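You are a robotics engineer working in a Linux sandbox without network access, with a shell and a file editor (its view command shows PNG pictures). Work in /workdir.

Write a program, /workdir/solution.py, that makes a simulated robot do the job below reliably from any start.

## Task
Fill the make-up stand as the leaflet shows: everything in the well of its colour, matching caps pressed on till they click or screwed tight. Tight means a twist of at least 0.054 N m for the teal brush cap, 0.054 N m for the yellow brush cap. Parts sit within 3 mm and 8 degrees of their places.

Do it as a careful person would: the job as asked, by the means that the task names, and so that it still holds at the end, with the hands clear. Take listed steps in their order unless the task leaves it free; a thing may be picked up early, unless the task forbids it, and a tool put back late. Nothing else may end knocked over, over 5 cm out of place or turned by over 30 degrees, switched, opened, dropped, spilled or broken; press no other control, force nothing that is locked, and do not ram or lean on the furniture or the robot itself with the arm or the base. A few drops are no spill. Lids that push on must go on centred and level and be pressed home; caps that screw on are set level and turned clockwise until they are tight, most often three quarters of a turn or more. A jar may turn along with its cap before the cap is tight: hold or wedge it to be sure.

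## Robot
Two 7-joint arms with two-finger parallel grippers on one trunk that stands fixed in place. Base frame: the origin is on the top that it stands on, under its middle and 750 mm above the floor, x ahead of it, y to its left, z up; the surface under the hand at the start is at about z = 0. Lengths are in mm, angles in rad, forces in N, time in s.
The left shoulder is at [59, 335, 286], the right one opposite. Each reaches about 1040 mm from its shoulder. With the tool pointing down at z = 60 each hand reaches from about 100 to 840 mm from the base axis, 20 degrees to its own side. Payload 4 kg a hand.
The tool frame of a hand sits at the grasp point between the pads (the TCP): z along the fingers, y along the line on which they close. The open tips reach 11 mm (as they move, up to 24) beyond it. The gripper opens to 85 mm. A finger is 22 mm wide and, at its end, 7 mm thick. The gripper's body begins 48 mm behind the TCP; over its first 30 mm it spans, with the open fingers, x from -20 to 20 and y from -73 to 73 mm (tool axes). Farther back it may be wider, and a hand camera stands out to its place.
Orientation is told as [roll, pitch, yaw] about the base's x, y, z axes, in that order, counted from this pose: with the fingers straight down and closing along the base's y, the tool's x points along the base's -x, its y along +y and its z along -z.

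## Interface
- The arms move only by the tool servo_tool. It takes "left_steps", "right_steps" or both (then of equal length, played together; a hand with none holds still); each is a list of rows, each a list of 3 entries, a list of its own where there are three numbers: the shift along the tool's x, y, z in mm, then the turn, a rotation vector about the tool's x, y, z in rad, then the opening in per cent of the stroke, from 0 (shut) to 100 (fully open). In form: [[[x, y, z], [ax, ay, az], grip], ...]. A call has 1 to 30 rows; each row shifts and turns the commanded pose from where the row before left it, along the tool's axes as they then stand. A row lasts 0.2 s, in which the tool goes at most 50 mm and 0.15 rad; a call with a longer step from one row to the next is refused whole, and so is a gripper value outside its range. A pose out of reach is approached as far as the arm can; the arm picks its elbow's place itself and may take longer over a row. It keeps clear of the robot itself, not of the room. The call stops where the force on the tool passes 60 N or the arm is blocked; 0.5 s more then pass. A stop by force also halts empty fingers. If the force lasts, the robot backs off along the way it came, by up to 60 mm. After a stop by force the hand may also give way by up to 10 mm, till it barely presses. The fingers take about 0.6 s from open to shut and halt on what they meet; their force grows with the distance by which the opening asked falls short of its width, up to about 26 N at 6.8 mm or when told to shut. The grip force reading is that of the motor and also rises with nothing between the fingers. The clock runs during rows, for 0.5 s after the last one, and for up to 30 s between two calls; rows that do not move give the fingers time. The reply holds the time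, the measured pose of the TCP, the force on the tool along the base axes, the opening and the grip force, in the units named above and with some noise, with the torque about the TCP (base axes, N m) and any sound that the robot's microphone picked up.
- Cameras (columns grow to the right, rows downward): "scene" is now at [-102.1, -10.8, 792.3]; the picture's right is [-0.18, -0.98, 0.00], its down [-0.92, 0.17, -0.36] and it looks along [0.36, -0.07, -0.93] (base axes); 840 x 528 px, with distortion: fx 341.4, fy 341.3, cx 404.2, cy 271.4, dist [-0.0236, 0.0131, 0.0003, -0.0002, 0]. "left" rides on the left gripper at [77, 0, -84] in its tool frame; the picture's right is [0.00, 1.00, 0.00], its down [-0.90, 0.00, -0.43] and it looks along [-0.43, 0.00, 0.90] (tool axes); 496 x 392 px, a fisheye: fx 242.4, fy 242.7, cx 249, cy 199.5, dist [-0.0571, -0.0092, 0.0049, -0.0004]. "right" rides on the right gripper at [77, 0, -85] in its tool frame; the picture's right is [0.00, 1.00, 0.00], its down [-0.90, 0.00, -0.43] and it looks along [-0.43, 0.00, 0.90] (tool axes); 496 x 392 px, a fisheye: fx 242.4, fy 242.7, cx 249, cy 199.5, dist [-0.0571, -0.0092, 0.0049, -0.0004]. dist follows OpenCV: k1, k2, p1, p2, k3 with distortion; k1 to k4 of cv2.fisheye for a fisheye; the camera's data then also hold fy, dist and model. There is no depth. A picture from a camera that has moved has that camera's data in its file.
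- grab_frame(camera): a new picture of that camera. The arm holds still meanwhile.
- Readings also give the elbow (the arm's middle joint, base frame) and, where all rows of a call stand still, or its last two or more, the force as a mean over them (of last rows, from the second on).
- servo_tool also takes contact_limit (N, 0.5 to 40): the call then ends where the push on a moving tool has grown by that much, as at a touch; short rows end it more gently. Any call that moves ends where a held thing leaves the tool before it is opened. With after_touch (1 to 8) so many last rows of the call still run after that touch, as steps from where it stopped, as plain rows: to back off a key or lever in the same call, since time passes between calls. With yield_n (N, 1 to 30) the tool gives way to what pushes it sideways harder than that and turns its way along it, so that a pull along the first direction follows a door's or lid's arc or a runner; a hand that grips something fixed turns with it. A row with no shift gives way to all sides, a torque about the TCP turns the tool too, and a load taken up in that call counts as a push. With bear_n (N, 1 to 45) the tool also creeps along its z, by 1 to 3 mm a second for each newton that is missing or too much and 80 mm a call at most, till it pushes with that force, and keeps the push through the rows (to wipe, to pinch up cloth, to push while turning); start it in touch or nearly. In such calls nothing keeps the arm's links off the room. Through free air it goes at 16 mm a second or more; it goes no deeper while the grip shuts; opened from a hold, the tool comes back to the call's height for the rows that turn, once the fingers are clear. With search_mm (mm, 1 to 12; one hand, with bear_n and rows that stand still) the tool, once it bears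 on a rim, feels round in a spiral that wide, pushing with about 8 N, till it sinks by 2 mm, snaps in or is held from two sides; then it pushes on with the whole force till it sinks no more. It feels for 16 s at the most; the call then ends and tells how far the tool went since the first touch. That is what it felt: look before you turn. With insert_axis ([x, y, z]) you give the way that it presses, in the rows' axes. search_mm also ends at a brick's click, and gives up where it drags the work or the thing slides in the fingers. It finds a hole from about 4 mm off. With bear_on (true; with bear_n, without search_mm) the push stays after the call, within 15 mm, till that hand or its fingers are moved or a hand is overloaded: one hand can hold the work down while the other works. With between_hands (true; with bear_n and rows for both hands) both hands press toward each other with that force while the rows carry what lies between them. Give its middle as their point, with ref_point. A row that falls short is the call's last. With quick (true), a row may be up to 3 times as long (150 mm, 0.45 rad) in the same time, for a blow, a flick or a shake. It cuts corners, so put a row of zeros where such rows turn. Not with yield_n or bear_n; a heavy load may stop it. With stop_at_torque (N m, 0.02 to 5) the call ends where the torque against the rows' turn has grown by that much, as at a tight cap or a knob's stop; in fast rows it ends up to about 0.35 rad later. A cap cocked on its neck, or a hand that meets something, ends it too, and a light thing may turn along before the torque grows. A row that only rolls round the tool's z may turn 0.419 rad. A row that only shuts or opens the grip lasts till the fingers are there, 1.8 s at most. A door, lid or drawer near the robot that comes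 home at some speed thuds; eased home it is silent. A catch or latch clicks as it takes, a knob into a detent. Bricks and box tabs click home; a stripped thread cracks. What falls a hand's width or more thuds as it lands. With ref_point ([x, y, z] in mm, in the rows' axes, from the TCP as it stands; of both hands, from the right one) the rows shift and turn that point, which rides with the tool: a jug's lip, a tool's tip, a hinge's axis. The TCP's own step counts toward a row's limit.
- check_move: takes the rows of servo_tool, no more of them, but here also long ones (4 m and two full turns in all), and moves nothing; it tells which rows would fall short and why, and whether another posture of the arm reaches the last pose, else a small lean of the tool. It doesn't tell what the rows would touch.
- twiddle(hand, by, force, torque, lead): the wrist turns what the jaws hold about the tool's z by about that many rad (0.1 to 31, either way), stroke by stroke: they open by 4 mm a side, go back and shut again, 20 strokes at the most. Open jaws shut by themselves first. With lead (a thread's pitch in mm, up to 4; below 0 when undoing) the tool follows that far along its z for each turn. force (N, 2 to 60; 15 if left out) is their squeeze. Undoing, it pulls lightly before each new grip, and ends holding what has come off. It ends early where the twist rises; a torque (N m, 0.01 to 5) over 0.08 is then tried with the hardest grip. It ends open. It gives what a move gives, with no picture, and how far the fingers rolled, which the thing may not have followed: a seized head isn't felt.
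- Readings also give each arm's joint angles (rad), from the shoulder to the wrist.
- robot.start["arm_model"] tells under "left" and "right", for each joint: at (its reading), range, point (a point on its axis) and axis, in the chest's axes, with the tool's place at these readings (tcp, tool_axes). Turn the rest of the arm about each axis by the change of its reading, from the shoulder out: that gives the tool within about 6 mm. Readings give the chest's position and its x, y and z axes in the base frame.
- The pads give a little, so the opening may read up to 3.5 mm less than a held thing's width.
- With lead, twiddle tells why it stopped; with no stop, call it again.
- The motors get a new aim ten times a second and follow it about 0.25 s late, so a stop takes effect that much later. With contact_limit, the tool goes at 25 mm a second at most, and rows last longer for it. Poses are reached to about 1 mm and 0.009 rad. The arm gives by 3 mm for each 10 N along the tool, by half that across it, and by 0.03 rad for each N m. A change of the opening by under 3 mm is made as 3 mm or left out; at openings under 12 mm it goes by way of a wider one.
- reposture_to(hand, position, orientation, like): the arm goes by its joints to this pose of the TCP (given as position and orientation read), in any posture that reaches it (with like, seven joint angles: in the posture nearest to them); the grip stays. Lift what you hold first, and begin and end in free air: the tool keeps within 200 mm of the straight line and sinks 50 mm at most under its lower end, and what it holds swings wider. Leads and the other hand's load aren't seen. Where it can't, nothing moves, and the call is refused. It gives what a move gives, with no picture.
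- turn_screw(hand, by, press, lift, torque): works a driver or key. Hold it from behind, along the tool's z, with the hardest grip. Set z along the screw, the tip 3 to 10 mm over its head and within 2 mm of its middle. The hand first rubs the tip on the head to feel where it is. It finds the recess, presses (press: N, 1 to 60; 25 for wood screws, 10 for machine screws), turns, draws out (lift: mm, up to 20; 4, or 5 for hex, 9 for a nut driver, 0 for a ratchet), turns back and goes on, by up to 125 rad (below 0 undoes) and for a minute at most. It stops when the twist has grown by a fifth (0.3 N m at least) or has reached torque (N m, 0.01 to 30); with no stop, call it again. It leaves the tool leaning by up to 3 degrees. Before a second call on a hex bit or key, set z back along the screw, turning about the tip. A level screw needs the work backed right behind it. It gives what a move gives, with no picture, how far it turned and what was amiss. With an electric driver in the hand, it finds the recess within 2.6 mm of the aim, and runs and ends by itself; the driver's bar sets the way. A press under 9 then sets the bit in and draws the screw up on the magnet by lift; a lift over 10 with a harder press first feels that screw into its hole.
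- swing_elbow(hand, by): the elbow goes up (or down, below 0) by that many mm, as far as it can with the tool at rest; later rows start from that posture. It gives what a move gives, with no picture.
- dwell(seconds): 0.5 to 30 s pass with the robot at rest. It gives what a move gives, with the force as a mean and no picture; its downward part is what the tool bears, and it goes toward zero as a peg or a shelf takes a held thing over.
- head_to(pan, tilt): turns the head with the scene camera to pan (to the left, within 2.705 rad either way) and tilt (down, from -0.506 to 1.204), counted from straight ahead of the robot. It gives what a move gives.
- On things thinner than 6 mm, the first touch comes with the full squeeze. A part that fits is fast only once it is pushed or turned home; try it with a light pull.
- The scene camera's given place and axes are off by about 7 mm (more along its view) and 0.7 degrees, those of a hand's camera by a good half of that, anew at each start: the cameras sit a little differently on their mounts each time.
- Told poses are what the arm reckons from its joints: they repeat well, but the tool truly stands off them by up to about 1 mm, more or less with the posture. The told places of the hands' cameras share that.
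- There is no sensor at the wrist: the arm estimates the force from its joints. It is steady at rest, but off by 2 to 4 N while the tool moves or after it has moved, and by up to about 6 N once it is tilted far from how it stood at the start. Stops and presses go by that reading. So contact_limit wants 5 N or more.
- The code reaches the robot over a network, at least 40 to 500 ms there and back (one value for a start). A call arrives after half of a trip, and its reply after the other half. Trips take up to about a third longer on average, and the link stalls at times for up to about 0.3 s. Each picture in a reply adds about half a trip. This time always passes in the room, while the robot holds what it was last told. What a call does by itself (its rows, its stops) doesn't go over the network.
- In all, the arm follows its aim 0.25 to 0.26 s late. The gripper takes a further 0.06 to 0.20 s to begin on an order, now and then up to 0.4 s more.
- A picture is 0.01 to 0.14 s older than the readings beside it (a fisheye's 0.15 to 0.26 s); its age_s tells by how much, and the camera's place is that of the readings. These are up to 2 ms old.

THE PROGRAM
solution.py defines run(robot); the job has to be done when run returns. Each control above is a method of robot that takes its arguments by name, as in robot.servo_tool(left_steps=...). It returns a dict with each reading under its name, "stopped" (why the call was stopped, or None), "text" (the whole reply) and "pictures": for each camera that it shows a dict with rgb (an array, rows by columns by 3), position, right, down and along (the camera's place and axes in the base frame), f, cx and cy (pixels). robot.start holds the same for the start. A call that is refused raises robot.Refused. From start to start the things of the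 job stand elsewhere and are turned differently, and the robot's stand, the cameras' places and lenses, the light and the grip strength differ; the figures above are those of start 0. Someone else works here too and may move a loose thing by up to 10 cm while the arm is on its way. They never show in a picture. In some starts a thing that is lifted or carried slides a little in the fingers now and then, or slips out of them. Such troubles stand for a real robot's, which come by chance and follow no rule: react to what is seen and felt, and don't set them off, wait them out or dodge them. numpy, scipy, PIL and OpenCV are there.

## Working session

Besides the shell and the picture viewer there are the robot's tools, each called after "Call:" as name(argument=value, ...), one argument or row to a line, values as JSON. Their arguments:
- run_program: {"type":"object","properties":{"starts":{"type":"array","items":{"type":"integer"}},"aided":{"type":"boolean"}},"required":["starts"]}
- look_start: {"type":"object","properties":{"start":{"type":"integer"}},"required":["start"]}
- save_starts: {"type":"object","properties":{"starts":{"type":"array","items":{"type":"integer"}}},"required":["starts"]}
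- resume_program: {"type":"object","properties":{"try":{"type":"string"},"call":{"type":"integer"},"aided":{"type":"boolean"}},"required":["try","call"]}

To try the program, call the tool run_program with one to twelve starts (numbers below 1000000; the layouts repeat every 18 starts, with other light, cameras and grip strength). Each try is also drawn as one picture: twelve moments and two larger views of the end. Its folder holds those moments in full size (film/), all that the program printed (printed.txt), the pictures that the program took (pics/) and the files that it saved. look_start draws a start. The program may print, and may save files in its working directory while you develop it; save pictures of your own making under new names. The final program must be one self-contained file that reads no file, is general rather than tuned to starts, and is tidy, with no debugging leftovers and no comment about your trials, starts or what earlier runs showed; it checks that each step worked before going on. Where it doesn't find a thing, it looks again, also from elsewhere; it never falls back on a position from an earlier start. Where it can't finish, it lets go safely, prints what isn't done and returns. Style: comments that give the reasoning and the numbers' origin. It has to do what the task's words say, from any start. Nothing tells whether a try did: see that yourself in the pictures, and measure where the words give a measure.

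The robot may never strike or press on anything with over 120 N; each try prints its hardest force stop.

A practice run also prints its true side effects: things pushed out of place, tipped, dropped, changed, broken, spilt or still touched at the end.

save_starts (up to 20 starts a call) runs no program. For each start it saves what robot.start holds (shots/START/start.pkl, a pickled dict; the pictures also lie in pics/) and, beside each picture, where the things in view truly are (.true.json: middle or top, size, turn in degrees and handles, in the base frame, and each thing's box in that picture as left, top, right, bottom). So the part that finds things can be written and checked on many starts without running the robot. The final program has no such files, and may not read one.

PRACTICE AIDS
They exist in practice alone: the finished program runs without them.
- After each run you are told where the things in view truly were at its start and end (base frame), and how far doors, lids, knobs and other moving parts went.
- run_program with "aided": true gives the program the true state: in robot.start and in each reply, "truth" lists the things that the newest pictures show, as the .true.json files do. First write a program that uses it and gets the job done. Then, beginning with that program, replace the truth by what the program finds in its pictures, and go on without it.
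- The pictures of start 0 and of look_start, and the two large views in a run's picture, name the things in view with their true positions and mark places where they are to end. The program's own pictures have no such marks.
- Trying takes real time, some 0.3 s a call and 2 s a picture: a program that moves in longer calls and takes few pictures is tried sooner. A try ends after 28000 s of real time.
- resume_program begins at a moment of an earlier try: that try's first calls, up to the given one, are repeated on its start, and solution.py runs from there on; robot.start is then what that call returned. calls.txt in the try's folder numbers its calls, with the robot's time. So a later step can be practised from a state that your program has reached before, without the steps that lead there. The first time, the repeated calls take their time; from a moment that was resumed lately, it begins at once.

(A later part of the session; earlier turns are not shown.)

```bash
cd /workdir; cat src/b_things.py src/e_scene.py
```

```text
from a_kin import *
# ---------------------------------------------------------------------------------------------
# The things. Their sizes are measured in calibrated close-ups. A part's frame has its origin in
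# the middle of its foot (of a cap: of its mouth) and z toward the end that is up in the stand.
# ---------------------------------------------------------------------------------------------

def round_piece(paint, *rings, at=(0, 0)):
    """A convex piece through rings of (height, radius), as (paint, corner points)."""
    angles = np.arange(24) * np.pi / 12
    return paint, np.array([(at[0] + r * np.cos(a), at[1] + r * np.sin(a), z)
                            for z, r in rings for a in angles])


def box_piece(paint, half, height, rounding=0.0):
    """A box on the plane z = 0, with rounded edges if asked."""
    size = np.array([*half, height / 2])
    steps = np.array(list(np.ndindex(2, 2, 2)))
    corner = size - rounding + rounding * unit(steps[1:] if rounding else steps[:1])
    return paint, ((2 * steps - 1)[:, None] * corner).reshape(-1, 3) + size * EZ


# "own" stands for the part's colour.
SHAPES = {
    "nail polish": [box_piece("own", (14, 14), 38, 2.5), round_piece("white", (38, 6), (50, 6)),
                    round_piece("hole", (50.01, 4))],
    "brush cap": [round_piece("own", (0, 10), (36, 9)), round_piece("hole", (-0.01, 6.5)),
                  round_piece("white", (-13, 1.5), (-0.02, 1.5)),
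                  round_piece("own", (-22, 1), (-17, 2), (-13, 1.7))],
    "lipstick": [round_piece("black", (0, 8), (2, 9), (22, 9)), round_piece("own metal", (22, 9.5), (36, 9.5)),
                 round_piece("gold", (36, 7.5), (54, 7.5)),
                 round_piece("own", (54, 6), (63, 6), (69, 4.5), (72, 2))],
    "lipstick cap": [round_piece("own", (0, 10), (44, 10)), round_piece("hole", (-0.01, 8))],
    "blusher brush": [round_piece("own", (0, 7), (62, 7)), round_piece("gold", (62, 7), (80, 7)),
                      round_piece("hair", (80, 7), (101, 12.7), (109, 10), (114, 3))],
}
LYING_SLOPE = {"brush cap": 0.03, "blusher brush": -0.05}        # rad by which a lying part's top end dips
STAND_TOP, STAND_HALF = 30.0, (105, 60)
# For each colour: what goes into its well, the well's middle and the middle of the dot beside it.
WELLS = {
    "teal": ("nail polish", (-56, 34), (-85, 34)),
    "yellow": ("nail polish", (56, 34), (85, 34)),
    "pink": ("lipstick", (-75, -22.4), (-75, -45.25)),
    "red": ("lipstick", (-25, -22.4), (-25, -45.25)),
    "purple": ("lipstick", (25, -22.4), (25, -45.25)),
    "orange": ("lipstick", (75, -22.4), (75, -45.25)),
    "blue": ("blusher brush", (0, 41.2), (0, 21)),
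}
DOT_RADIUS = 8.25
STEPS = ("nail polish", "brush cap", "lipstick", "lipstick cap", "blusher brush")       # the leaflet's order
HOSTS = {"brush cap": "nail polish", "lipstick cap": "lipstick"}
# The height of a part's frame in the stand, found by touch. A brush cap's is before it is screwed down.
SEATS = {"nail polish": 14.0, "brush cap": 58.0, "lipstick": 14.0, "lipstick cap": 50.0, "blusher brush": 14.0}
# From where to where the pads may press: on the thick, firm pieces, never on the stick or the hair.
GRIP_ZONES = {"nail polish": (2, 36), "brush cap": (0, 36), "lipstick": (2, 36), "lipstick cap": (0, 44),
              "blusher brush": (0, 80)}
BOARD_TOP, BOARD_HALF = 8.0, (110, 100)
# The sockets and pegs on each hand's board: x, y, radius, top.
FITTINGS = {
    "left": [(0, 62, 15, 18), (0, 0, 15, 18), (-75, 62, 15, 18), (-75, -62, 15, 18), (75, -30, 14, 32)],
    "right": [(34.5, 62, 13, 34), (-55.5, 0, 13, 34), (34.5, 0, 6.5, 16), (34.5, -62, 6.5, 16),
              (-55.5, 62, 6.5, 16), (-55.5, -62, 6.5, 16)],
}
LEAFLET_HALF, LEAFLET_HEIGHT, LEAFLET_SLOPE = 210, 302, np.radians(62)      # an A3 card that leans back


class Thing:
    """Something made of convex pieces, with a pose. The lowest `sunk` mm of it are out of sight."""

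    def __init__(self, name, pieces, frame=None, colour=None):
        self.name, self.pieces, self.frame, self.colour, self.sunk = name, pieces, frame, colour, None
        corners = np.vstack([points for _, points in pieces])
        self.low, self.high = corners.min(0), corners.max(0)

    def middle(self, frame=None):
        return apply(self.frame if frame is None else frame, (self.low + self.high) / 2)


class Part(Thing):
    def __init__(self, colour, kind):
        super().__init__(f"{colour} {kind}",
                         [(paint.replace("own", colour), points) for paint, points in SHAPES[kind]])
        self.colour, self.kind = colour, kind
        self.square = kind == "nail polish"
        self.last_seen = None
        self.pointing = 0.0     # the evidence so far that its ends are not the other way round
        self.turned = 0.0       # rad by which it has been screwed on
        body = next(points for paint, points in self.pieces if colour in paint)
        self.core, self.radius = body.mean(0), body[:, 0].max()     # of its thick, coloured piece

    def measures(self, width):
        """Whether the opening can read so wide with this part in the grip. The pads give by up to 3.5 mm."""
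        return -3.5 < width - 2 * self.radius < 2

    def points_back(self, evidence):
        """Weigh in more evidence on its ends; tell whether they are to be taken the other way round from now on."""
        total = self.pointing + evidence
        self.pointing = -total if total < -0.1 else total
        return total < -0.1

    def standing(self, x, y, floor, yaw=0.0):
        """Its pose on end. A brush cap can only stand on its top."""
        if self.kind == "brush cap":
            return pose(turn(np.pi * EY), (x, y, floor + self.high[2]))
        return flat_pose(x, y, floor, yaw)

    def reversed(self, frame):
        """The pose with the core in the same place and the ends swapped."""
        return frame @ pose(turn(np.pi * EX), 2 * self.core)

    def lying(self, x, y, floor, yaw):
        """Its pose on its side, with the core over (x, y) and the top toward yaw."""
        axes = turn(yaw * EZ) @ turn((np.pi / 2 + LYING_SLOPE.get(self.kind, 0)) * EY)
        return pose(axes, (x, y, floor + self.radius) - axes @ self.core)


def make_stand():
    pieces = [box_piece("plain", STAND_HALF, STAND_TOP)]
    for colour, (_, _, dot) in WELLS.items():
        pieces.append(round_piece(colour, (STAND_TOP + 0.2, DOT_RADIUS), at=dot))
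    return Thing("stand", pieces)


def finger_tip(width):
    """How far the tips reach beyond the TCP: the fingers swing on links of 57.5 mm."""
    return np.sqrt(57.5 ** 2 - (width / 2 - 5.7) ** 2) - 33


def hand_blocks(width):
    """The gripper as tapered blocks in the tool frame: (spacing of test points, 2 x 2 x 2 corners)."""
    def block(spacing, *ends):      # an end is (half width in x, y from, y to, z)
        return spacing, np.array([[[(x, y, z) for x in (-half, half)] for y in (a, b)] for half, a, b, z in ends])

    pad, tip = width / 2, finger_tip(width)
    finger = [block(6, (11, pad, pad + 7.5, tip), (11, pad, pad + 7.5, tip - 37.5)),
              block(10, (7, pad + 7, pad + 13, tip - 6), (13.5, pad + 2, pad + 31, tip - 50)),
              block(14, (19.5, pad + 2, pad + 13, tip - 40), (19.5, 7, 21, -77)),
              block(14, (11, pad + 19, pad + 31, tip - 48), (11, 52, 66, -62 - 0.3 * width))]
    palm = block(14, (16, -22, 22, -48), (20, -50, 50, -95))
    return finger + [(spacing, corners * (1, -1, 1)) for spacing, corners in finger] + [palm]


def make_hand(frame, width):
    return Thing("hand", [("plain", corners.reshape(8, 3)) for _, corners in hand_blocks(width)], frame)
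from d_find import *
# ---------------------------------------------------------------------------------------------
# What the robot must keep clear of
# ---------------------------------------------------------------------------------------------

CLUTTER_TOP = 126.0     # the tallest loose thing, the blusher brush, ends 122 mm over the table
HOVER = 146.0           # between places, the lowest point of a hand and its load keeps to this height


def block(frame, low, high, margin, rounding=0.0):
    low, high = np.array(low, float), np.array(high, float)
    return frame @ pose(at=(low + high) / 2), (high - low) / 2, rounding, margin


def post(frame, x, y, radius, top, margin):
    return block(frame, (x - radius, y - radius, 0), (x + radius, y + radius, top), margin, radius)


def blocks_of(part, frame, margin):
    return [block(frame, points.min(0), points.max(0), margin,
                  2.5 if part.square and paint == part.colour else points[:, 0].max())
            for paint, points in part.pieces if paint != "hole"]


def balls_of(part, frame):
    """Balls along a part's axis, about as thick as it is."""
    balls = []
    for paint, points in part.pieces:
        radius = points[:, 0].max()
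        low, high = points[:, 2].min(), points[:, 2].max()
        inset = min(0.7 * radius, (high - low) / 2)
        if paint != "hole":
            balls += [(*apply(frame, z * EZ), radius) for z in np.linspace(low + inset, high - inset, 3)]
    return np.array(balls)


class Solids:
    """Blocks with rounded upright edges and a safety margin. The robot is tested against them as balls."""

    def __init__(self, blocks):
        frames, self.half, self.rounding, self.margin = (np.array(column, np.float32) for column in zip(*blocks))
        self.back, self.middle = np.linalg.inv(frames), frames[:, :3, 3]
        self.extent = (abs(frames[:, :3, :3]) @ self.half[..., None])[..., 0] + self.margin[:, None]

    def gaps(self, points, radii, enough):
        """The gap (mm) round each ball, up to `enough`."""
        flat = points.reshape(-1, 3).astype(np.float32)
        reach = self.extent + np.max(radii) + enough
        near = ((self.middle + reach > flat.min(0)) & (self.middle - reach < flat.max(0))).all(1)
        x, y, z = np.moveaxis(abs(self.back[near, :3, :3] @ flat.T + self.back[near, :3, 3:])
                              - self.half[near, :, None], 1, 0)

        def corner(a, b):
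            return np.sqrt(np.maximum(a, 0) ** 2 + np.maximum(b, 0) ** 2) + np.minimum(np.maximum(a, b), 0)

        rounding = self.rounding[near, None]
        distance = corner(corner(x + rounding, y + rounding) - rounding, z) - self.margin[near, None]
        return np.minimum(distance.min(0, initial=1e4).reshape(points.shape[:-1]) - radii, enough)


class Scene:
    """Where everything is, as last seen. A part's frame is None while its place is unknown."""

    def __init__(self):
        self.stand, self.boards = make_stand(), {}
        self.room = self.narrows = self.cloth = None
        self.parts = [Part(colour, kind) for kind in STEPS for colour in WELLS
                      if WELLS[colour][0] == HOSTS.get(kind, kind)]
        self.placed = {}        # the poses of the parts in the stand, in the stand's frame
        self.done, self.given_up, self.carried = set(), set(), None

    def host(self, part):
        """The part that this cap goes on; None for what isn't a cap."""
        return next((p for p in self.parts if (p.colour, p.kind) == (part.colour, HOSTS.get(part.kind))), None)

    def cap_on(self, part):
        return next((cap for cap in self.placed if self.host(cap) is part), None)

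    def missing(self):
        return [part for part in self.parts if part.frame is None and part not in (self.carried, *self.given_up)]

    def place(self, part, frame):
        part.frame, part.sunk = frame, max(STAND_TOP - frame[2, 3], 0.1)
        self.placed[part] = inverse(self.stand.frame) @ frame

    def lose(self, part):
        part.last_seen, part.frame, part.sunk = part.middle(), None, None
        self.placed.pop(part, None)
        self.done.discard(part)

    def goal(self, part):
        host = self.host(part)
        if host in self.placed:
            return flat_pose(*host.frame[:2, 3], SEATS[part.kind], yaw_of(self.stand.frame))
        return self.stand.frame @ pose(at=(*WELLS[part.colour][1], SEATS[part.kind]))

    def move_stand(self, frame):
        """Give the stand a new pose, with all that is in it; tell how far (mm) its corners have gone."""
        before, corners = self.stand.frame, self.stand.pieces[0][1]
        self.stand.frame = flat_pose(*frame[:2, 3], 0, yaw_of(frame))
        for part, inside in self.placed.items():
            part.frame = self.stand.frame @ inside
        return np.inf if before is None else norm(apply(self.stand.frame, corners) - apply(before, corners)).max()

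    def others(self, *left_out):
        return [part for part in self.parts if part.frame is not None and part not in left_out]

    def floor_at(self, points):
        """The height of the table, a board or the stand at these points."""
        return np.max([thing.high[2] * (abs(apply(inverse(thing.frame), points)[..., :2]) < thing.high[:2]).all(-1)
                       for thing in (self.stand, *self.boards.values())], 0)

    def furnish(self, leaflet, castor):
        """The fixed obstacles. What wasn't seen is taken to be as near as it could be."""
        base, left, right = np.eye(4), self.boards["left"].frame, self.boards["right"].frame
        left, right = pose(at=left[:3, 3]), pose(at=right[:3, 3])
        if leaflet is None:
            card = block(between(left, right, 0.5), (125, -290, 0), (400, 290, 265), 10)
        else:
            card = block(leaflet @ pose(turn((np.pi / 2 - LEAFLET_SLOPE) * EY)),
                         (0, -LEAFLET_HALF, 0), (150, LEAFLET_HALF, LEAFLET_HEIGHT), 12)
        castor = shifted(left, (-15, 175, 0)) if castor is None else castor
        self.narrows = castor[1, 3]         # farther left a forearm only gets by squeezing past the trolley
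        self.room = Solids([
            card,
            block(castor, (10, -20, 50), (373, 216, 724), 7),           # the trolley's trays
            block(castor, (-10, -12, 35), (20, 200, 724), 7), post(castor, 0, 0, 18, 40, 3),        # its legs
            block(left, (290, -1500, 0), (900, 1500, 90), 10),          # ornaments along the wall
            block(left, (350, -1500, 0), (900, 1500, 1500), 10),        # the wall
            block(base, (250, -1500, 840), (1200, 1500, 1500), 10),     # its shelf
            block(right, (-100, -900, 0), (600, -280, 250), 10),        # the washing and the baskets
            block(base, (-1000, -42, 0), (42, 42, 1500), 8, 42),        # the trunk: no arm may reach round behind it
            block(base, (-1000, -100, 740), (-50, 100, 1500), 8),       # the head
            post(base, 60, 330, 50, 330, 8), post(base, 60, -330, 50, 330, 8),      # the arms' feet
        ])

    def ground(self, *more):
        """Flat tops are known to a fraction of a mm, so the fingertips may come very near."""
        return Solids([block(np.eye(4), (-2000, -2000, -500), (2000, 2000, 0), 1.2),
                       block(self.stand.frame, self.stand.low, self.stand.high, 2.5),
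                       *(block(board.frame, board.low, board.high, 1.2) for board in self.boards.values()), *more])

    def clutter(self, *left_out, nudge=0.0):
        """Fittings and parts. The fingers may roll a part that lies loose aside by `nudge` mm."""
        blocks = [post(self.boards[hand].frame, *fitting, 1.5) for hand in HANDS for fitting in FITTINGS[hand]]
        for part in self.others(*left_out):
            blocks += blocks_of(part, part.frame, 2.0 - nudge * (abs(part.frame[2, 2]) < 0.7))
        return Solids(blocks)

    def over_cloth(self, points):
        """The height of points over the heap of washing, whose rise from its edge was found by touch."""
        if self.cloth is None:
            return points[..., 2]
        inside = np.maximum(-on_map(self.cloth, points) - 3, 0)
        return points[..., 2] - np.minimum(0.4 * inside + 0.003 * inside ** 2, 180)

    def room_gaps(self, points, radii, enough):
        over = self.over_cloth(points)
        return np.minimum(self.room.gaps(points, radii, enough), np.where(points[..., 2] - over > 12, over - radii, 1e4))
```

```bash
cd /workdir; cat src/f_arm.py; cat tmp/rp.py | head -60
```

```text
from e_scene import *
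# ---------------------------------------------------------------------------------------------
# Moving the arms
# ---------------------------------------------------------------------------------------------

STROKE = 85.0
TOUCHED = "changed by as much"      # the words by which a reply tells that its contact limit was met
# Balls (x, y, z, radius in the tool frame) round the gripper's body, its plug, the cameras and the wrist.
HAND_BODY = np.array([(0, 0, -112, 42), (-40, 0, -100, 24), (74, 0, -98, 32), (54, 24, -150, 30), (54, -24, -150, 30),
                      (0, 0, -160, 46), (0, 0, -205, 46), (0, 0, -250, 48), (0, 0, -309, 66)], float)
# What a rad of each joint costs on a way. Bending the wrist over to its other side sweeps the hand widest.
EFFORT = (0.15, 0.3, 0.15, 0.2, 0.3, 0.8, 0.1)
SWEEP = (12, 12, 10, 10, 6, 6, 2)       # tests for each rad of a joint: one for about each 60 mm that it sweeps
# Plain postures in which an arm may wait, with the hand pointing down or raised forward.
RESTS = np.array([(pan, lean, 0, elbow, 0, np.pi - lean - elbow - tilt, roll) for pan, lean, elbow, tilt, roll in product(
    np.linspace(-1.2, 1.2, 9), (0.4, 0.15, -0.2, -0.5, -0.8), (1.6, 1.9, 2.2), (0, 0.5, 1), (-2.2, -1.1, 0, 1.1, 2.2))])
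# A way is either a line of poses for the servo or the postures between swings; `trail` has all postures passed.
Route = namedtuple("Route", "line stops trail")


@lru_cache(None)
def hand_balls(width):
    """The hand as a few balls that enclose it."""
    tip = finger_tip(width)
    finger = np.array([(0, width / 2 + 5, tip - 9, 15), (0, width / 2 + 12, tip - 30, 19),
                       (0, width / 2 + 18, tip - 52, 23), (0, 40, -68, 30)])
    return np.vstack([finger, finger * (1, -1, 1, 1), HAND_BODY])


@lru_cache(None)
def hand_points(width):
    """The hand in detail: the fingers and the palm as balls without size on their faces."""
    points = []
    for spacing, grid in hand_blocks(width):
        for axis in range(3):
            first, last = np.take(grid, 0, axis), np.take(grid, 1, axis)
            grid = np.linspace(first, last, int(norm(last - first).max() / spacing) + 2, axis=axis)
        outer = np.ones(grid.shape[:3], bool)
        outer[1:-1, 1:-1, 1:-1] = False
        points.append(np.pad(grid[outer], ((0, 0), (0, 1))))
    return np.vstack(points + [HAND_BODY])


def hover_over(tool, balls):
    """The tool pose straight over this one at which it may travel."""
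    return shifted(tool, (HOVER - (apply(tool, balls[:, :3])[:, 2] - balls[:, 3]).min()) * EZ)


def steps_between(a, b, length, angle):
    """The shares of the way from a to b at which even steps of at most this size end."""
    count = int(np.ceil(max(*np.divide(apart(a, b), (length, angle)), 1e-6)))
    return np.arange(1, count + 1) / count


def swing(a, b):
    """The postures passed when the joints turn evenly from a to b."""
    return np.linspace(a, b, int(abs(b - a) @ SWEEP) + 3)


def ball_gaps(points, radii, others):
    """For each posture of one arm, its least gap to the balls (points, radii) of the other."""
    centres, sizes = others[0].reshape(-1, 3), np.broadcast_to(others[1], others[0].shape[:-1]).ravel()
    return np.array([(cdist(row, centres) - sizes - radii[:, None]).min() for row in points])


class Arm:
    """One arm. `aim` is the pose that the servo was last told, `held` that of a held part in the tool frame."""

    def __init__(self, robot, readings, scene, hand):
        self.robot, self.readings, self.scene, self.hand = robot, readings, scene, hand
        chest = pose(np.array(readings["chest axes"]).T, readings["chest position"])
        self.chain = Chain(readings["arm_model"][hand], chest)
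        self.aim, self.opening = self.tool, STROKE
        self.side, self.mount, self.other = np.sign(self.chain.shoulder[1]), np.eye(4), None
        self.held, self.load = None, np.zeros((0, 4))
        self.way_back = []      # the places by which the hand gets out of the clutter

    def hold(self, part, held):
        self.scene.carried, self.held = part, held
        self.load = balls_of(part, held) if part else np.zeros((0, 4))

    @property
    def tool(self):
        axes = Rotation.from_euler("xyz", self.readings[self.hand + "_orientation"]).as_matrix() @ TOOL_DOWN
        return pose(axes, self.readings[self.hand + "_position"])

    @property
    def joints(self):
        return np.array(self.readings[self.hand + "_joint angles"])

    @property
    def width(self):
        return float(np.clip(self.readings[self.hand + "_gripper_width"], 0, STROKE))

    # ---- servo ------------------------------------------------------------------------------

    def play(self, poses, still=0, **options):
        """Send one row for each pose, and so many still ones. Gives the text of the replies."""
        poses, text = list(poses) + [poses[-1] if poses else self.aim] * still, ""
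        for first in range(0, len(poses), 30):
            rows = []
            for goal in poses[first:first + 30]:
                step, self.aim = inverse(self.aim) @ goal, goal
                rows.append([step[:3, 3].round(6).tolist(), turn_of(step[:3, :3]).round(8).tolist(),
                             100 * self.opening / STROKE])
            reply = self.robot.servo_tool(**{self.hand + "_steps": rows}, **options)
            self.readings.update(reply)
            text += reply["text"]
            miss = np.array(apart(self.aim, self.tool))
            short = any(miss > (2.5, 0.02)) if "out of reach" in text else not options and any(miss > (10, 0.08))
            if reply["stopped"] or short:
                self.aim = self.tool
                if TOUCHED in text:
                    break
                raise Hitch(f"the {self.hand} arm stopped: {reply['stopped'] or 'it fell short'}")
        return text

    def rows_to(self, goals, length, angle):
        """The poses of the rows along straight lines. They are shorter where a joint would turn by over 0.2 rad,
        since the servo then lets the elbow go its own way."""
        poses, joints = [self.aim], self.joints
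        for start, goal in zip([self.aim, *goals], goals):
            for share in steps_between(start, goal, length, angle):
                end = between(start, goal, share)
                before, joints = joints, self.chain.follow(joints, end)[0]
                count = min(int(abs(joints - before).max() / 0.2) + 1, 5)
                poses += [between(poses[-1], end, (k + 1) / count) for k in range(count)]
        return poses[1:]

    def move(self, *goals, speed=1.0):
        """Go through free air. The last row is split up so that the arm stops without a swing."""
        poses = self.rows_to(goals, 48 * speed, 0.145 * speed)
        poses.insert(-1, between([self.aim, *poses][-2], poses[-1], 0.75))
        self.play(poses, still=2)
        self.aim = between(self.aim, self.tool, 0.4)    # the servo's aim shows only in readings that stick by 0.5 mm

    def feel(self, *goals, limit, step=5.0, still=0):
        """Go slowly till the push grows by `limit` N. Gives the text of the replies."""
        return self.play(self.rows_to(goals, step, 0.03), still, contact_limit=limit)

    def grip(self, opening):
        self.opening = opening
        self.play([], still=2)

    def withdraw(self):
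        places, self.way_back = self.way_back, []
        if places:
            self.move(*(pose(self.aim[:3, :3], place) for place in places), speed=0.4)

    def twiddle(self, by, torque, lead):
        """Turn what stands between the fingers. Gives how far they rolled and whether the torque was reached."""
        reply = self.robot.twiddle(hand=self.hand, by=by, force=15, torque=torque, **({"lead": lead} if lead else {}))
        self.readings.update(reply)
        self.aim, self.opening = self.tool, self.width
        rolled = re.search(r"fingers rolled: *-?([\d.]*\d)", reply["text"])
        return float(rolled[1]) if rolled else 0.0, "rose to the torque" in reply["text"]

    # ---- planning ---------------------------------------------------------------------------

    def links(self, joints):
        """The balls round the upper arm, the elbow and the forearm for a batch of postures, and the tool's poses."""
        tool, points, _ = self.chain.forward(joints)
        elbow, wrist = points[:, 3], tool[:, :3, 3] - self.chain.hand * tool[:, :3, 2]
        centres = np.concatenate([np.linspace(self.chain.shoulder + 0 * elbow, elbow, 9, axis=1)[:, 1:],
                                  np.linspace(elbow, wrist, 7, axis=1)[:, 1:-1]], 1)
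        return centres, np.array([56, 54, 52, 52, 52, 54, 60, 80, 60, 52, 50, 50, 54]), tool

    def body(self, joints):
        """The balls round the whole arm with its load."""
        centres, radii, tool = self.links(joints)
        hand = np.vstack([hand_balls(round(self.width)), hand_balls(round(self.opening))[:8], self.load])
        return np.concatenate([centres, apply(tool, hand[:, :3])], 1), np.append(radii, hand[:, 3])

    def elbow_room(self, joints, first):
        """For each posture, the gap (up to 60 mm) to the room and the clutter of the balls from this one outward."""
        points, radii = self.body(joints)
        gaps = np.minimum(self.scene.room_gaps(points, radii, 60), points[..., 2] - radii - CLUTTER_TOP)
        return gaps[:, first:].min(1)

    def strain(self, joints):
        """How awkward each posture is: near a stop, near a lock or near the furniture. Infinite if it won't do."""
        centres, radii, tool = self.links(joints)
        slack, agility, elbow = self.chain.slack(joints), self.chain.agility(joints), centres[:, 7]
        # The elbow may be off its planned place, most of all near a joint's stop, from which the servo steers away.
        stray = np.outer(8 + 25 * ramp(-slack, -0.35, -0.2), 1 - abs(np.arange(-4, 6)) / 7)
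        room = (self.scene.room_gaps(centres[:, 3:], radii[3:], 110) - stray).min(1)    # less the balls at its base
        own = (norm(apply(tool, HAND_BODY[:, :3])[:, :, None] - centres[:, None, :7])
               - HAND_BODY[:, 3:] - radii[:7]).min((1, 2))
        cost = (ramp(-slack, -0.5, 0) + 1.5 * ramp(-room, -75, 0) ** 2 + ramp(-agility, -0.12, 0)
                + ramp(-elbow[:, 2], -650, 0) + ramp(-self.side * elbow[:, 1], -150, 50)
                + 0.5 * ramp(abs(joints[:, 0]), 1.5, 3) + 4 * ramp(centres[:, -1, 1] - self.scene.narrows, 20, 100))
        fine = ((slack > 0.06) & (agility > 0.035) & (room > 0) & (own > 10) & (elbow[:, 2] > 330)
                & (tool[:, 2, 2] < -0.2) & (tool[:, 2, 3] < 580))
        return np.where(fine, cost, np.inf)

    def trace(self, joints, path):
        """Follow a path from postures at its start. Of those that can: the worst strain, and all postures passed."""
        trail, cost = np.zeros((len(joints), 0, 7)), np.zeros(len(joints))
        poses = path[:1] + [between(a, b, share) for a, b in zip(path, path[1:])
                            for share in steps_between(a, b, 60, 0.25)]
        for goal in poses:
            if not len(joints):
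                break
            joints = self.chain.follow(joints, goal, 2)
            cost = np.maximum(cost, self.strain(joints))
            keep = np.isfinite(cost)
            joints, cost, trail = joints[keep], cost[keep], np.concatenate([trail, joints[:, None]], 1)[keep]
        return cost, trail

    def stances(self, path):
        if not all(len(self.chain.postures(goal)) for goal in path[1:]):
            return np.zeros(0), np.zeros((0, 1, 7))
        return self.trace(self.chain.postures(path[0]), path)

    def passes(self, trail, avoid):
        """Whether the arm can travel through these postures over the clutter, and past the balls to avoid."""
        if len(trail) > 24 and not self.passes(np.vstack([trail[:-1:5], trail[-1]]), avoid):
            return False
        points, radii = self.body(trail)
        lowest = (points[..., 2] - radii).min(1)
        # Between the ends of its way the arm lags and cuts corners.
        lag = np.minimum(25, 0.1 * np.minimum(norm(points - points[0]), norm(points - points[-1])))
        gaps = (self.scene.room_gaps(points[:, 3:], radii[3:], 30) - lag[:, 3:]).min(1)
        fingers = points[:, 13]     # they stay in the part of the room that has been seen
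        if (lowest.min() < min(CLUTTER_TOP, lowest[0] - 2) or gaps.min() < min(0, gaps[0] - 1)
                or fingers[:, 2].max() > 680 or fingers[:, 0].min() < 20):
            return False
        return avoid is None or (gaps := ball_gaps(points, radii, avoid)).min() > min(10, gaps[0] - 1)

    def lines(self, goal):
        """Ways for the servo to a pose: straight, or in an arch, on which the hand may roll the long way round."""
        yield [goal]
        for rise, roll in product((40, 120), (0, 2 * np.pi, -2 * np.pi)):
            yield [shifted(between(self.aim, goal, share), rise * np.sin(np.pi * share) * EZ)
                   @ pose(turn(share * roll * EZ)) for share in np.arange(1, 9) / 8]

    def route(self, path, avoid=None, end_off=None, tried=()):
        """A Route to the start of a path after which the arm can follow it; or None.

        The way keeps off the balls `avoid`, and its end off the balls `end_off`. No swing ends in a `tried` posture.
        """
        def ranked(costs, trails):
            if end_off is not None and len(costs):
                costs = np.where(ball_gaps(*self.body(trails[:, -1]), end_off) > 10, costs, np.inf)
            return [(costs[k], trails[k]) for k in np.argsort(costs) if np.isfinite(costs[k])]

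        def untried(joints):
            return all(abs(joints - other).max() > 0.3 for other in tried)

        costs, trails = self.stances(path)
        ends = ranked(costs + abs(trails[:, 0] - self.joints) @ EFFORT, trails)
        good_enough = np.inf if tried or not ends else ends[0][0] + 0.4
        fallback = None
        for line in self.lines(path[0]) if len(costs) else ():
            for cost, trail in ranked(*self.trace(self.joints[None], [self.aim, *line, *path[1:]])):
                arrival = sum(len(steps_between(a, b, 60, 0.25)) for a, b in zip([self.aim, *line], line))
                if self.passes(trail[:arrival + 1], avoid):
                    if self.strain(trail[arrival:]).max() < good_enough:
                        return Route(line, [], trail)
                    fallback = fallback or Route(line, [], trail)
        trails = [trail for _, trail in ends if untried(trail[0])][:6]
        for trail in trails:
            if self.passes(swing(self.joints, trail[0]), avoid):
                return Route([], [self.joints, trail[0]], np.vstack([swing(self.joints, trail[0]), trail]))
        return fallback or trails and self.roundabout(trails[:4], avoid, len(tried)) or None

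    def roundabout(self, trails, avoid, seed):
        """A Route of several swings to the start of one of these trails: they branch out from both ends till they meet."""
        def nearest(tree, joints):
            return [tree[k] for k in np.argsort(norm(([branch[-1] for branch in tree] - joints) * SWEEP))[:2]]

        chance, trees = np.random.default_rng(seed), ([[self.joints]], [[trail[0]] for trail in trails])
        for side in np.arange(800) % 2:
            lure = trees[1 - side][chance.integers(len(trees[1 - side]))][-1] + chance.normal(size=7)
            branch = nearest(trees[side], lure)[0]
            scatter = chance.normal(size=(16, 7)) * (1, 0.6, 1, 0.6, 1, 1, 1)
            vias = branch[-1] + chance.uniform(0.05, 0.5) * (2 * unit(lure - branch[-1]) + scatter)
            costs = self.strain(vias) - self.elbow_room(vias, 3) / 20
            via = vias[np.argmin(costs)]
            if costs.min() == np.inf or not self.passes(swing(branch[-1], via), avoid):
                continue
            trees[side].append(branch + [via])
            for other in nearest(trees[1 - side], via):
                if self.passes(swing(other[-1], via), avoid):
                    ahead, stops = (branch + [via] + other[::-1])[::1 - 2 * side], [self.joints]
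                    while len(ahead) > 1:       # leave out the stops that aren't needed
                        ahead = next(ahead[k:] for k in range(len(ahead) - 1, 0, -1)
                                     if k == 1 or self.passes(swing(ahead[0], ahead[k]), avoid))
                        stops.append(ahead[0])
                    trail = min(trails, key=lambda trail: norm(trail[0] - stops[-1]))
                    return Route([], stops, np.vstack([*map(swing, stops, stops[1:]), trail]))
        return None

    # ---- travel -----------------------------------------------------------------------------

    def reposture(self, trail):
        """Swing through postures, in pieces that stray less from the straight way than reposture_to allows:
        200 mm, 50 mm downward, and little in the tilt of a load."""
        tools = self.chain.forward(trail)[0]
        places = tools[:, :3, 3]
        bulge, tilt = np.max([apart(tool, between(tools[0], tools[-1], share))
                              for tool, share in zip(tools, np.linspace(0, 1, len(tools)))], 0)
        dip = places[[0, -1], 2].min() - places[:, 2].min()
        if len(trail) < 7 or bulge < 150 and dip < 30 and (self.held is None or tilt < 0.2):
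            try:
                reply = self.robot.reposture_to(
                    hand=self.hand, position=places[-1].tolist(), like=trail[-1].tolist(),
                    orientation=Rotation.from_matrix(tools[-1, :3, :3] @ TOOL_DOWN).as_euler("xyz").tolist())
            except self.robot.Refused:
                if len(trail) < 7:
                    raise
            else:
                self.readings.update(reply)
                self.aim = between(tools[-1], self.tool, 1.0 if reply["stopped"] else 0.4)
                if reply["stopped"]:
                    raise Hitch(f"the {self.hand} arm stopped: {reply['stopped']}")
                return
        # Split near the middle, but not with the upper arm upright, where the pose leaves the shoulder undetermined.
        split = 1 + np.argmin((abs(np.linspace(-1, 1, len(trail))) + 0.6 * ramp(-abs(trail[:, 1]), -0.25, -0.1))[1:-1])
        self.reposture(trail[:split + 1])
        self.reposture(trail[split:])

    def travel(self, path, avoid=None, end_off=None):
        """Go to the first pose of a path, in a posture from which the arm can follow the rest."""
        tried = []
        while len(tried) < 6 and (route := self.route(path, avoid, end_off, tried)):
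            if avoid is None:
                self.other.make_way(*self.body(route.trail))
            if route.line:
                self.move(*route.line)
                if len(self.trace(self.joints[None], path)[0]):
                    return
            # A swing ends only near the posture asked, or is refused; either way the rest is planned anew.
            tried.append(route.stops[-1] if route.stops else self.joints)
            with suppress(self.robot.Refused):
                for stop in route.stops[1:]:
                    self.reposture(swing(self.joints, stop))
        raise NoWay(f"the {self.hand} arm has no free way to {np.rint(path[0][:3, 3])}")

    def make_way(self, points, radii):
        """Get well out of the balls that the other arm will sweep: to this arm's own side, rearing up if need be."""
        for margin in (90, 30, 12):
            swept = points, radii + margin
            if ball_gaps(*self.body(self.joints), swept)[0] > 0:
                return
            centres, sizes = self.body(RESTS)
            tools, room = self.chain.forward(RESTS)[0], self.elbow_room(RESTS, 13)
            costs = (self.strain(RESTS) + abs(RESTS - self.joints) @ EFFORT + 3 * tools[:, 2, 2] - room / 60
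                     + abs(tools[:, 1, 3] - self.chain.shoulder[1]) / 200)
            rests = (k for k in np.argsort(costs) if costs[k] < np.inf and room[k] > 25
                     and ball_gaps(centres[k:k + 1], sizes, swept)[0] > min(margin, 25))
            for k in islice(rests, 0, 12, 3):
                with suppress(NoWay):
                    self.travel([tools[k]], self.other.body(self.other.joints), swept)
                    return
        raise NoWay(f"the {self.hand} arm can't make way")
"""replay helper: R('014_start10'); r.view(k), r.scene(k), r.show([k..])"""
import sys, os, pickle, glob
os.environ['OMP_NUM_THREADS']='1'
sys.path.insert(0,'/workdir/src')
from i_job import *
from PIL import Image
np.set_printoptions(precision=2, suppress=True, linewidth=200)
def grid(ims,n):
    h=max(i.shape[0] for i in ims);w=max(i.shape[1] for i in ims)
    ims=[np.pad(i,((0,h-i.shape[0]),(0,w-i.shape[1]),(0,0))) for i in ims]
    ims=ims+[ims[0]*0]*(-len(ims)%n)
    return np.vstack([np.hstack(ims[i:i+n]) for i in range(0,len(ims),n)])
class FakeArm:
    def __init__(s,e,h): s.hand=h; s.tool=e['tool'][h]; s.width=e['width'][h]; s.mount=e['mount'][h]; s.aim=s.tool
class R:
    def __init__(s,name):
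        s.dir='/workdir/runs/'+name; s.P=pickle.load(open(s.dir+'/pics.pkl','rb')); s.name=name
        s.files=sorted((f for f in glob.glob(s.dir+'/pics/*.png') if not os.path.basename(f).startswith('000_')),key=lambda f:int(os.path.basename(f).split('_')[0]))
    def at(s,t): return int(np.argmin([abs(p['t']-t) for p in s.P]))
    def truth(s,k):
        T={}
        for p in s.P[:k+1]: T.update({t['name']:t for t in p['truth'] or []})
        return T
    def arm(s,k): return FakeArm(s.P[k],s.P[k]['cam'])
    def view(s,k):
        e=s.P[k];p=dict(e['p']);p['rgb']=np.array(Image.open(s.files[k]).convert('RGB'))
        v=View(p,e['mount'].get(e['cam'],np.eye(4)),0.5)
        v.usable=v.open_to(None,[make_hand(e['tool'][h],e['width'][h]) for h in HANDS]); return v
    def scene(s,k):
        e=s.P[k];sc=Scene();sc.stand.frame=e['stand']
        sc.boards={h:Thing(h+' board',[box_piece('wood',BOARD_HALF,BOARD_TOP)],f) for h,f in e['boards'].items()}
        for p in sc.parts:
            p.frame,p.sunk=e['parts'][p.name]
            if p.name in e['placed']: sc.place(p,p.frame)
        sc.by={p.name:p for p in sc.parts}
        return sc
    def draw(s,k,zoom=1,over=True):
        v=s.view(k);sc=s.scene(k);e=s.P[k]
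        im=cv2.resize(np.clip(v.rgb*190,0,255).astype(np.uint8)[:,:,::-1],None,fx=zoom,fy=zoom,interpolation=cv2.INTER_CUBIC)
        things=[(p,p.frame) for p in sc.others()]+[(b,b.frame) for b in (sc.stand,*sc.boards.values()) if b.frame is not None]
        if e['held'] is not None: things.append((sc.by[e['part']],e['tool'][e['cam']]@e['held']))
        for p,f in things if over else ():
            for _,rim,_ in v.rims(p,f):
                q=np.rint(((v.project(rim)+.5)*zoom-.5)*16).astype(np.int32)
                cv2.polylines(im,[q],True,(0,255,0),1,cv2.LINE_AA,4)
        cv2.putText(im,f"{k} t={e['t']:.0f}",(4,14),0,.5,(255,255,255),1)
        return im
    def show(s,ks,n=3,zoom=1,over=True): cv2.imwrite('/workdir/tmp/o.png',grid([s.draw(k,zoom,over) for k in ks],min(n,len(ks))))
def crop(v,p,frame,size=100,px=200,paint=True):
    c=v.project(p.middle(frame));k=px/(size*v.scale(p.middle(frame)))
    M=np.array([[k,0,px/2-k*c[0]],[0,k,px/2-k*c[1]]])
    im=cv2.warpAffine(np.clip(v.rgb*190,0,255).astype(np.uint8)[:,:,::-1].copy(),M,(px,px),flags=cv2.INTER_CUBIC)
    pm=paint and cv2.warpAffine((np.dstack([v.paints['black'],v.paints[p.colour],v.paints['gold' if p.kind in('lipstick','blusher brush') else 'hole']])*255*(.3+.7*v.usable[...,None])).astype(np.uint8),M,(px,px))
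    for _,rim,_ in v.rims(p,frame):
        q=np.rint((v.project(rim)*k+M[:,2])*16).astype(np.int32)
        cv2.polylines(pm if paint else im,[q],True,(255,255,255),1,cv2.LINE_AA,4)
    return np.vstack([im,pm]) if paint else im
if __name__=='__main__':
    r=R(sys.argv[1]);a=[x for x in sys.argv[2:] if x[0]!='-'];z=2 if '-z' in sys.argv else 1
    r.show([r.at(float(x[1:])) if x[0]=='t' else int(x) for x in a],3 if z==1 else 2,z,'-n' not in sys.argv)
```

```bash
cd /workdir; awk '$1>1225 && $1<1360' runs/024_start15/log.txt | cut -c1-220 | head -70
```

```text
 1227.2 #469 r insert.lower.feel 13 [301.1 -73.2 134.1] F [ 1.8 -2.   0.8] w 19.6
 1227.2 #470 pic 116
 1227.2 inhand orange lipstick cap true [ 0.6 -0.3 -0.5]
 1227.2 refit orange lipstick [0.6 0.1 0. ] 0.0deg err [ 1.1 -0.2 -0. ] tilt 0/0
 1231.2 #471 r deliver.insert.feel 14 [301.5 -72.3  85.6] F [ 0.1 -1.7  0.5] w 19.6 stopped in row 13 (right hand): TOUCH
 1233.0 #472 r insert.press.feel 8 [302.  -71.8  84.3] F [ 0.4 -2.2 -1.6] w 19.6 heard: snap stopped in row 5 (right hand): TOUCH
 1234.6 #473 r insert.press.move 4 [301.6 -73.   84.5] F [ 0.5 -2.5 -1.5] w 19.6
 1236.2 #474 r insert.release.grip 2 [301.6 -73.   84.4] F [ 0.6 -2.5 -1.3] w 31.6
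 1238.8 #475 r release.withdraw.move 9 [318.2 -71.3 174.4] F [ 0.4 -1.8  0. ] w 31.6
 1238.8 #476 pic 117
 1238.8 refit orange lipstick cap [ 0.6 -0.   0. ] 0.0deg err [ 0.6 -0.6 -0. ] tilt 0/0
 1238.8 PLAN 0.7s blue blusher brush [333.8 159.5  65.2] z[0.01, 0.01, 1.0] left (35, 1) 0.0 26.0 -> None
 1243.2 #477 r make_way.travel.move 11 [ 430.6 -329.5  336.3] F [ 1.4 -2.5  0.2] w 31.6 q [-0.6  0.2 -0.7  1.6  0.1  1.4  2. ]
 1246.0 #478 l approach.travel.move 10 [339.1 127.7 173. ] F [-2.6 -1.3  2. ] w 26.4 q [1.2 0.7 0.5 1.7 0.1 1.4 0.7]
 1246.0 #479 pic 118
 1246.0 refit blue blusher brush [0. 0. 0.] 0.0deg err [-1.2 -0.5  0.2] tilt 1/0
 1251.4 #480 l approach.lower.feel 19 [339.3 129.   96. ] F [ 0.  -0.8  0.8] w 26.4
 1251.4 #481 pic 119
 1251.4 refit blue blusher brush [0. 0. 0.] 0.0deg err [-1.2 -0.5  0.2] tilt 1/0
 1254.9 #482 l approach.lower.feel 11 [334.9 150.7  63.1] F [-0.5 -0.1  1.5] w 26.4
 1256.5 #483 l g.take.grip 2 [334.9 150.7  63.1] F [-0.5 -0.3  1.5] w 14.8
 1256.5 LOSE blue blusher brush
 1259.6 #484 l deliver.withdraw.move 11 [335.3 150.7 202.9] F [-1.9 -2.4 -0.1] w 14.8
 1263.9 #485 r make_way.travel.move 17 [ 202.9 -507.9  348. ] F [ 0.7 -2.8 -0.8] w 31.6 q [-1.2 -0.2 -0.2  1.9 -0.   1.4  1.2]
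 1267.3 #486 l insert.carry.travel.reposture 0 [207.9 -47.5 202.8] F [-0.6 -1.7  0.4] w 14.8 q [ 1.1  0.8 -0.3  1.2  0.1  1.8 -0.1] miss 0.0
 1268.9 #487 l carry.travel.move 4 [207.9 -47.4 202.8] F [-0.6 -1.6  0.4] w 14.8 q [ 1.1  0.8 -0.3  1.2  0.1  1.8 -0.1]
 1268.9 #488 pic 120
 1268.9 inhand blue blusher brush true [-0.1 -0.1 -0. ]
 1268.9 stand moved [-1.7  0.1] err [-1.2 -0.6  0.1] tilt 0/0
 1275.0 #489 l insert.lower.feel 24 [205.3 -45.4 103.7] F [-1.7  0.3  2.9] w 14.8 stopped in row 23 (left hand): TOUCH
 1275.0 PRINT blue blusher brush: the left hand met something
 1276.2 #490 l do_step.advance.deliver 2 [205.4 -45.5 103.7] F [-1.5  0.   2.5] w 14.8
 1278.8 #491 l deliver.withdraw.move 9 [208.2 -47.1 202.6] F [-0.2 -1.7  0.3] w 14.8
 1278.8 PRINT blue blusher brush: the hand can't put the blue blusher brush there as it holds it
 1280.2 #492 l do_step.advance.deliver 2 [208.2 -47.1 202.5] F [-0.1 -1.8  0.2] w 14.8
 1280.2 PRINT blue blusher brush: the hand can't put the blue blusher brush there as it holds it
 1281.5 #493 l do_step.advance.deliver 2 [208.2 -47.1 202.5] F [-0.1 -1.8  0.1] w 14.8
 1281.5 PRINT blue blusher brush: the hand can't put the blue blusher brush there as it holds it
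 1282.9 #494 l do_step.advance.deliver 2 [208.2 -47.1 202.5] F [-0.1 -1.8  0.2] w 14.8
 1282.9 PRINT blue blusher brush: the hand can't put the blue blusher brush there as it holds it
 1284.2 #495 l do_step.advance.deliver 2 [208.2 -47.1 202.5] F [-0.1 -1.8  0.2] w 14.8
 1284.2 PRINT blue blusher brush: the hand can't put the blue blusher brush there as it holds it
 1285.6 #496 l do_step.advance.deliver 2 [208.2 -47.1 202.5] F [-0.3 -1.8  0.2] w 14.8
 1285.6 PRINT blue blusher brush: the hand can't put the blue blusher brush there as it holds it
 1286.9 #497 l do_step.advance.deliver 2 [208.2 -47.1 202.5] F [-0.2 -1.9  0.1] w 14.8
 1292.1 #498 l advance.deliver.feel 30 [207.9 -45.8 104.1] F [-1.9 -0.7  1.7] w 14.8 stopped in row 22 (left hand): TOUCH
 1293.7 #499 l advance.deliver.grip 2 [207.8 -45.9 104.1] F [-1.8 -1.   0.5] w 25.6 heard: thud
 1293.7 PRINT blusher brush: the blue blusher brush is out of the hand
 1296.3 #500 l do_step.withdraw.move 9 [208.  -47.6 202.3] F [-0.6 -1.1 -0.2] w 25.6
 1299.1 #501 r travel.make_way.travel.reposture 0 [ 248.1 -456.5  525.9] F [ 0.5 -1.9  0.3] w 31.6 q [-0.5 -0.5  0.   1.6  0.   1.5  1.1] miss 0.05
 1300.7 #502 r make_way.travel.move 4 [ 248.1 -456.6  525.6] F [ 0.6 -2.   0.2] w 31.6 q [-0.5 -0.5  0.   1.6  0.   1.5  1.1]
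 1305.3 #503 l look_round.travel.move 19 [208.  -46.4 219.8] F [-1.  -1.4 -0.2] w 0.0 q [ 0.5  0.5 -1.   1.7  0.5  1.1  1.8]
 1305.3 #504 pic 121
 1309.5 #505 l review.look_round.move 14 [208.  -46.8 219.7] F [ 0.5 -1.5 -0.7] w 0.0
 1309.5 #506 pic 122
 1313.5 #507 l review.look_round.move 14 [207.6 -46.4 219.6] F [-1.6 -2.1  0.8] w 0.0
 1313.5 #508 pic 123
 1317.6 #509 l review.look_round.move 14 [207.6 -46.  219.3] F [ 0.4 -1.3  0.2] w 0.0
 1317.6 #510 pic 124
 1317.6 LOSE blue blusher brush
 1317.6 FOUND blue blusher brush [194.1  35.8   8.5] z[-0.9, 0.44, 0.05] err [ 0.1  0.8 -1.5] tilt 87/87
 1317.6 PLAN 12.3s blue blusher brush [194.1  35.8   8.5] z[-0.9, 0.44, 0.05] right (55, 1) 2.0 19.0 -> None
 1334.7 #511 l make_way.travel.move 11 [207.7 282.2 360.4] F [-1.6 -2.4 -0.7] w 0.0 q [ 0.8 -0.8  0.   2.2  0.2  1.3 -2.7]
 1340.5 #512 r take.approach.travel.reposture 0 [ 325.6 -338.   568. ] F [ 1.7 -1.8 -3. ] w 31.6 q [-0.2 -0.4 -0.8  1.9  0.9  1.5 -0.6] miss 0.01
 1347.2 #513 r take.approach.travel.reposture 0 [165.1  58.2 175.6] F [ 1.3 -2.  -0.5] w 31.6 q [ 1.1  0.8 -0.8  1.6  0.8  1.6 -2.6] miss 0.07
 1348.9 #514 r approach.travel.move 4 [165.2  58.3 175.8] F [ 1.3 -2.  -0.5] w 18.8 q [ 1.1  0.8 -0.8  1.6  0.8  1.6 -2.6]
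 1348.9 #515 pic 125
 1348.9 stand moved [ 1.  -0.5] err [ 0.4 -0.4  0.1] tilt 0/0
 1348.9 refit blue blusher brush [ 0.8 -0.5  0. ] 0.3deg err [ 0.9  0.3 -1.5] tilt 87/87
 1355.6 #516 r approach.lower.feel 26 [166.4  57.4  63.3] F [ 1.2 -1.7  2.1] w 18.8
```

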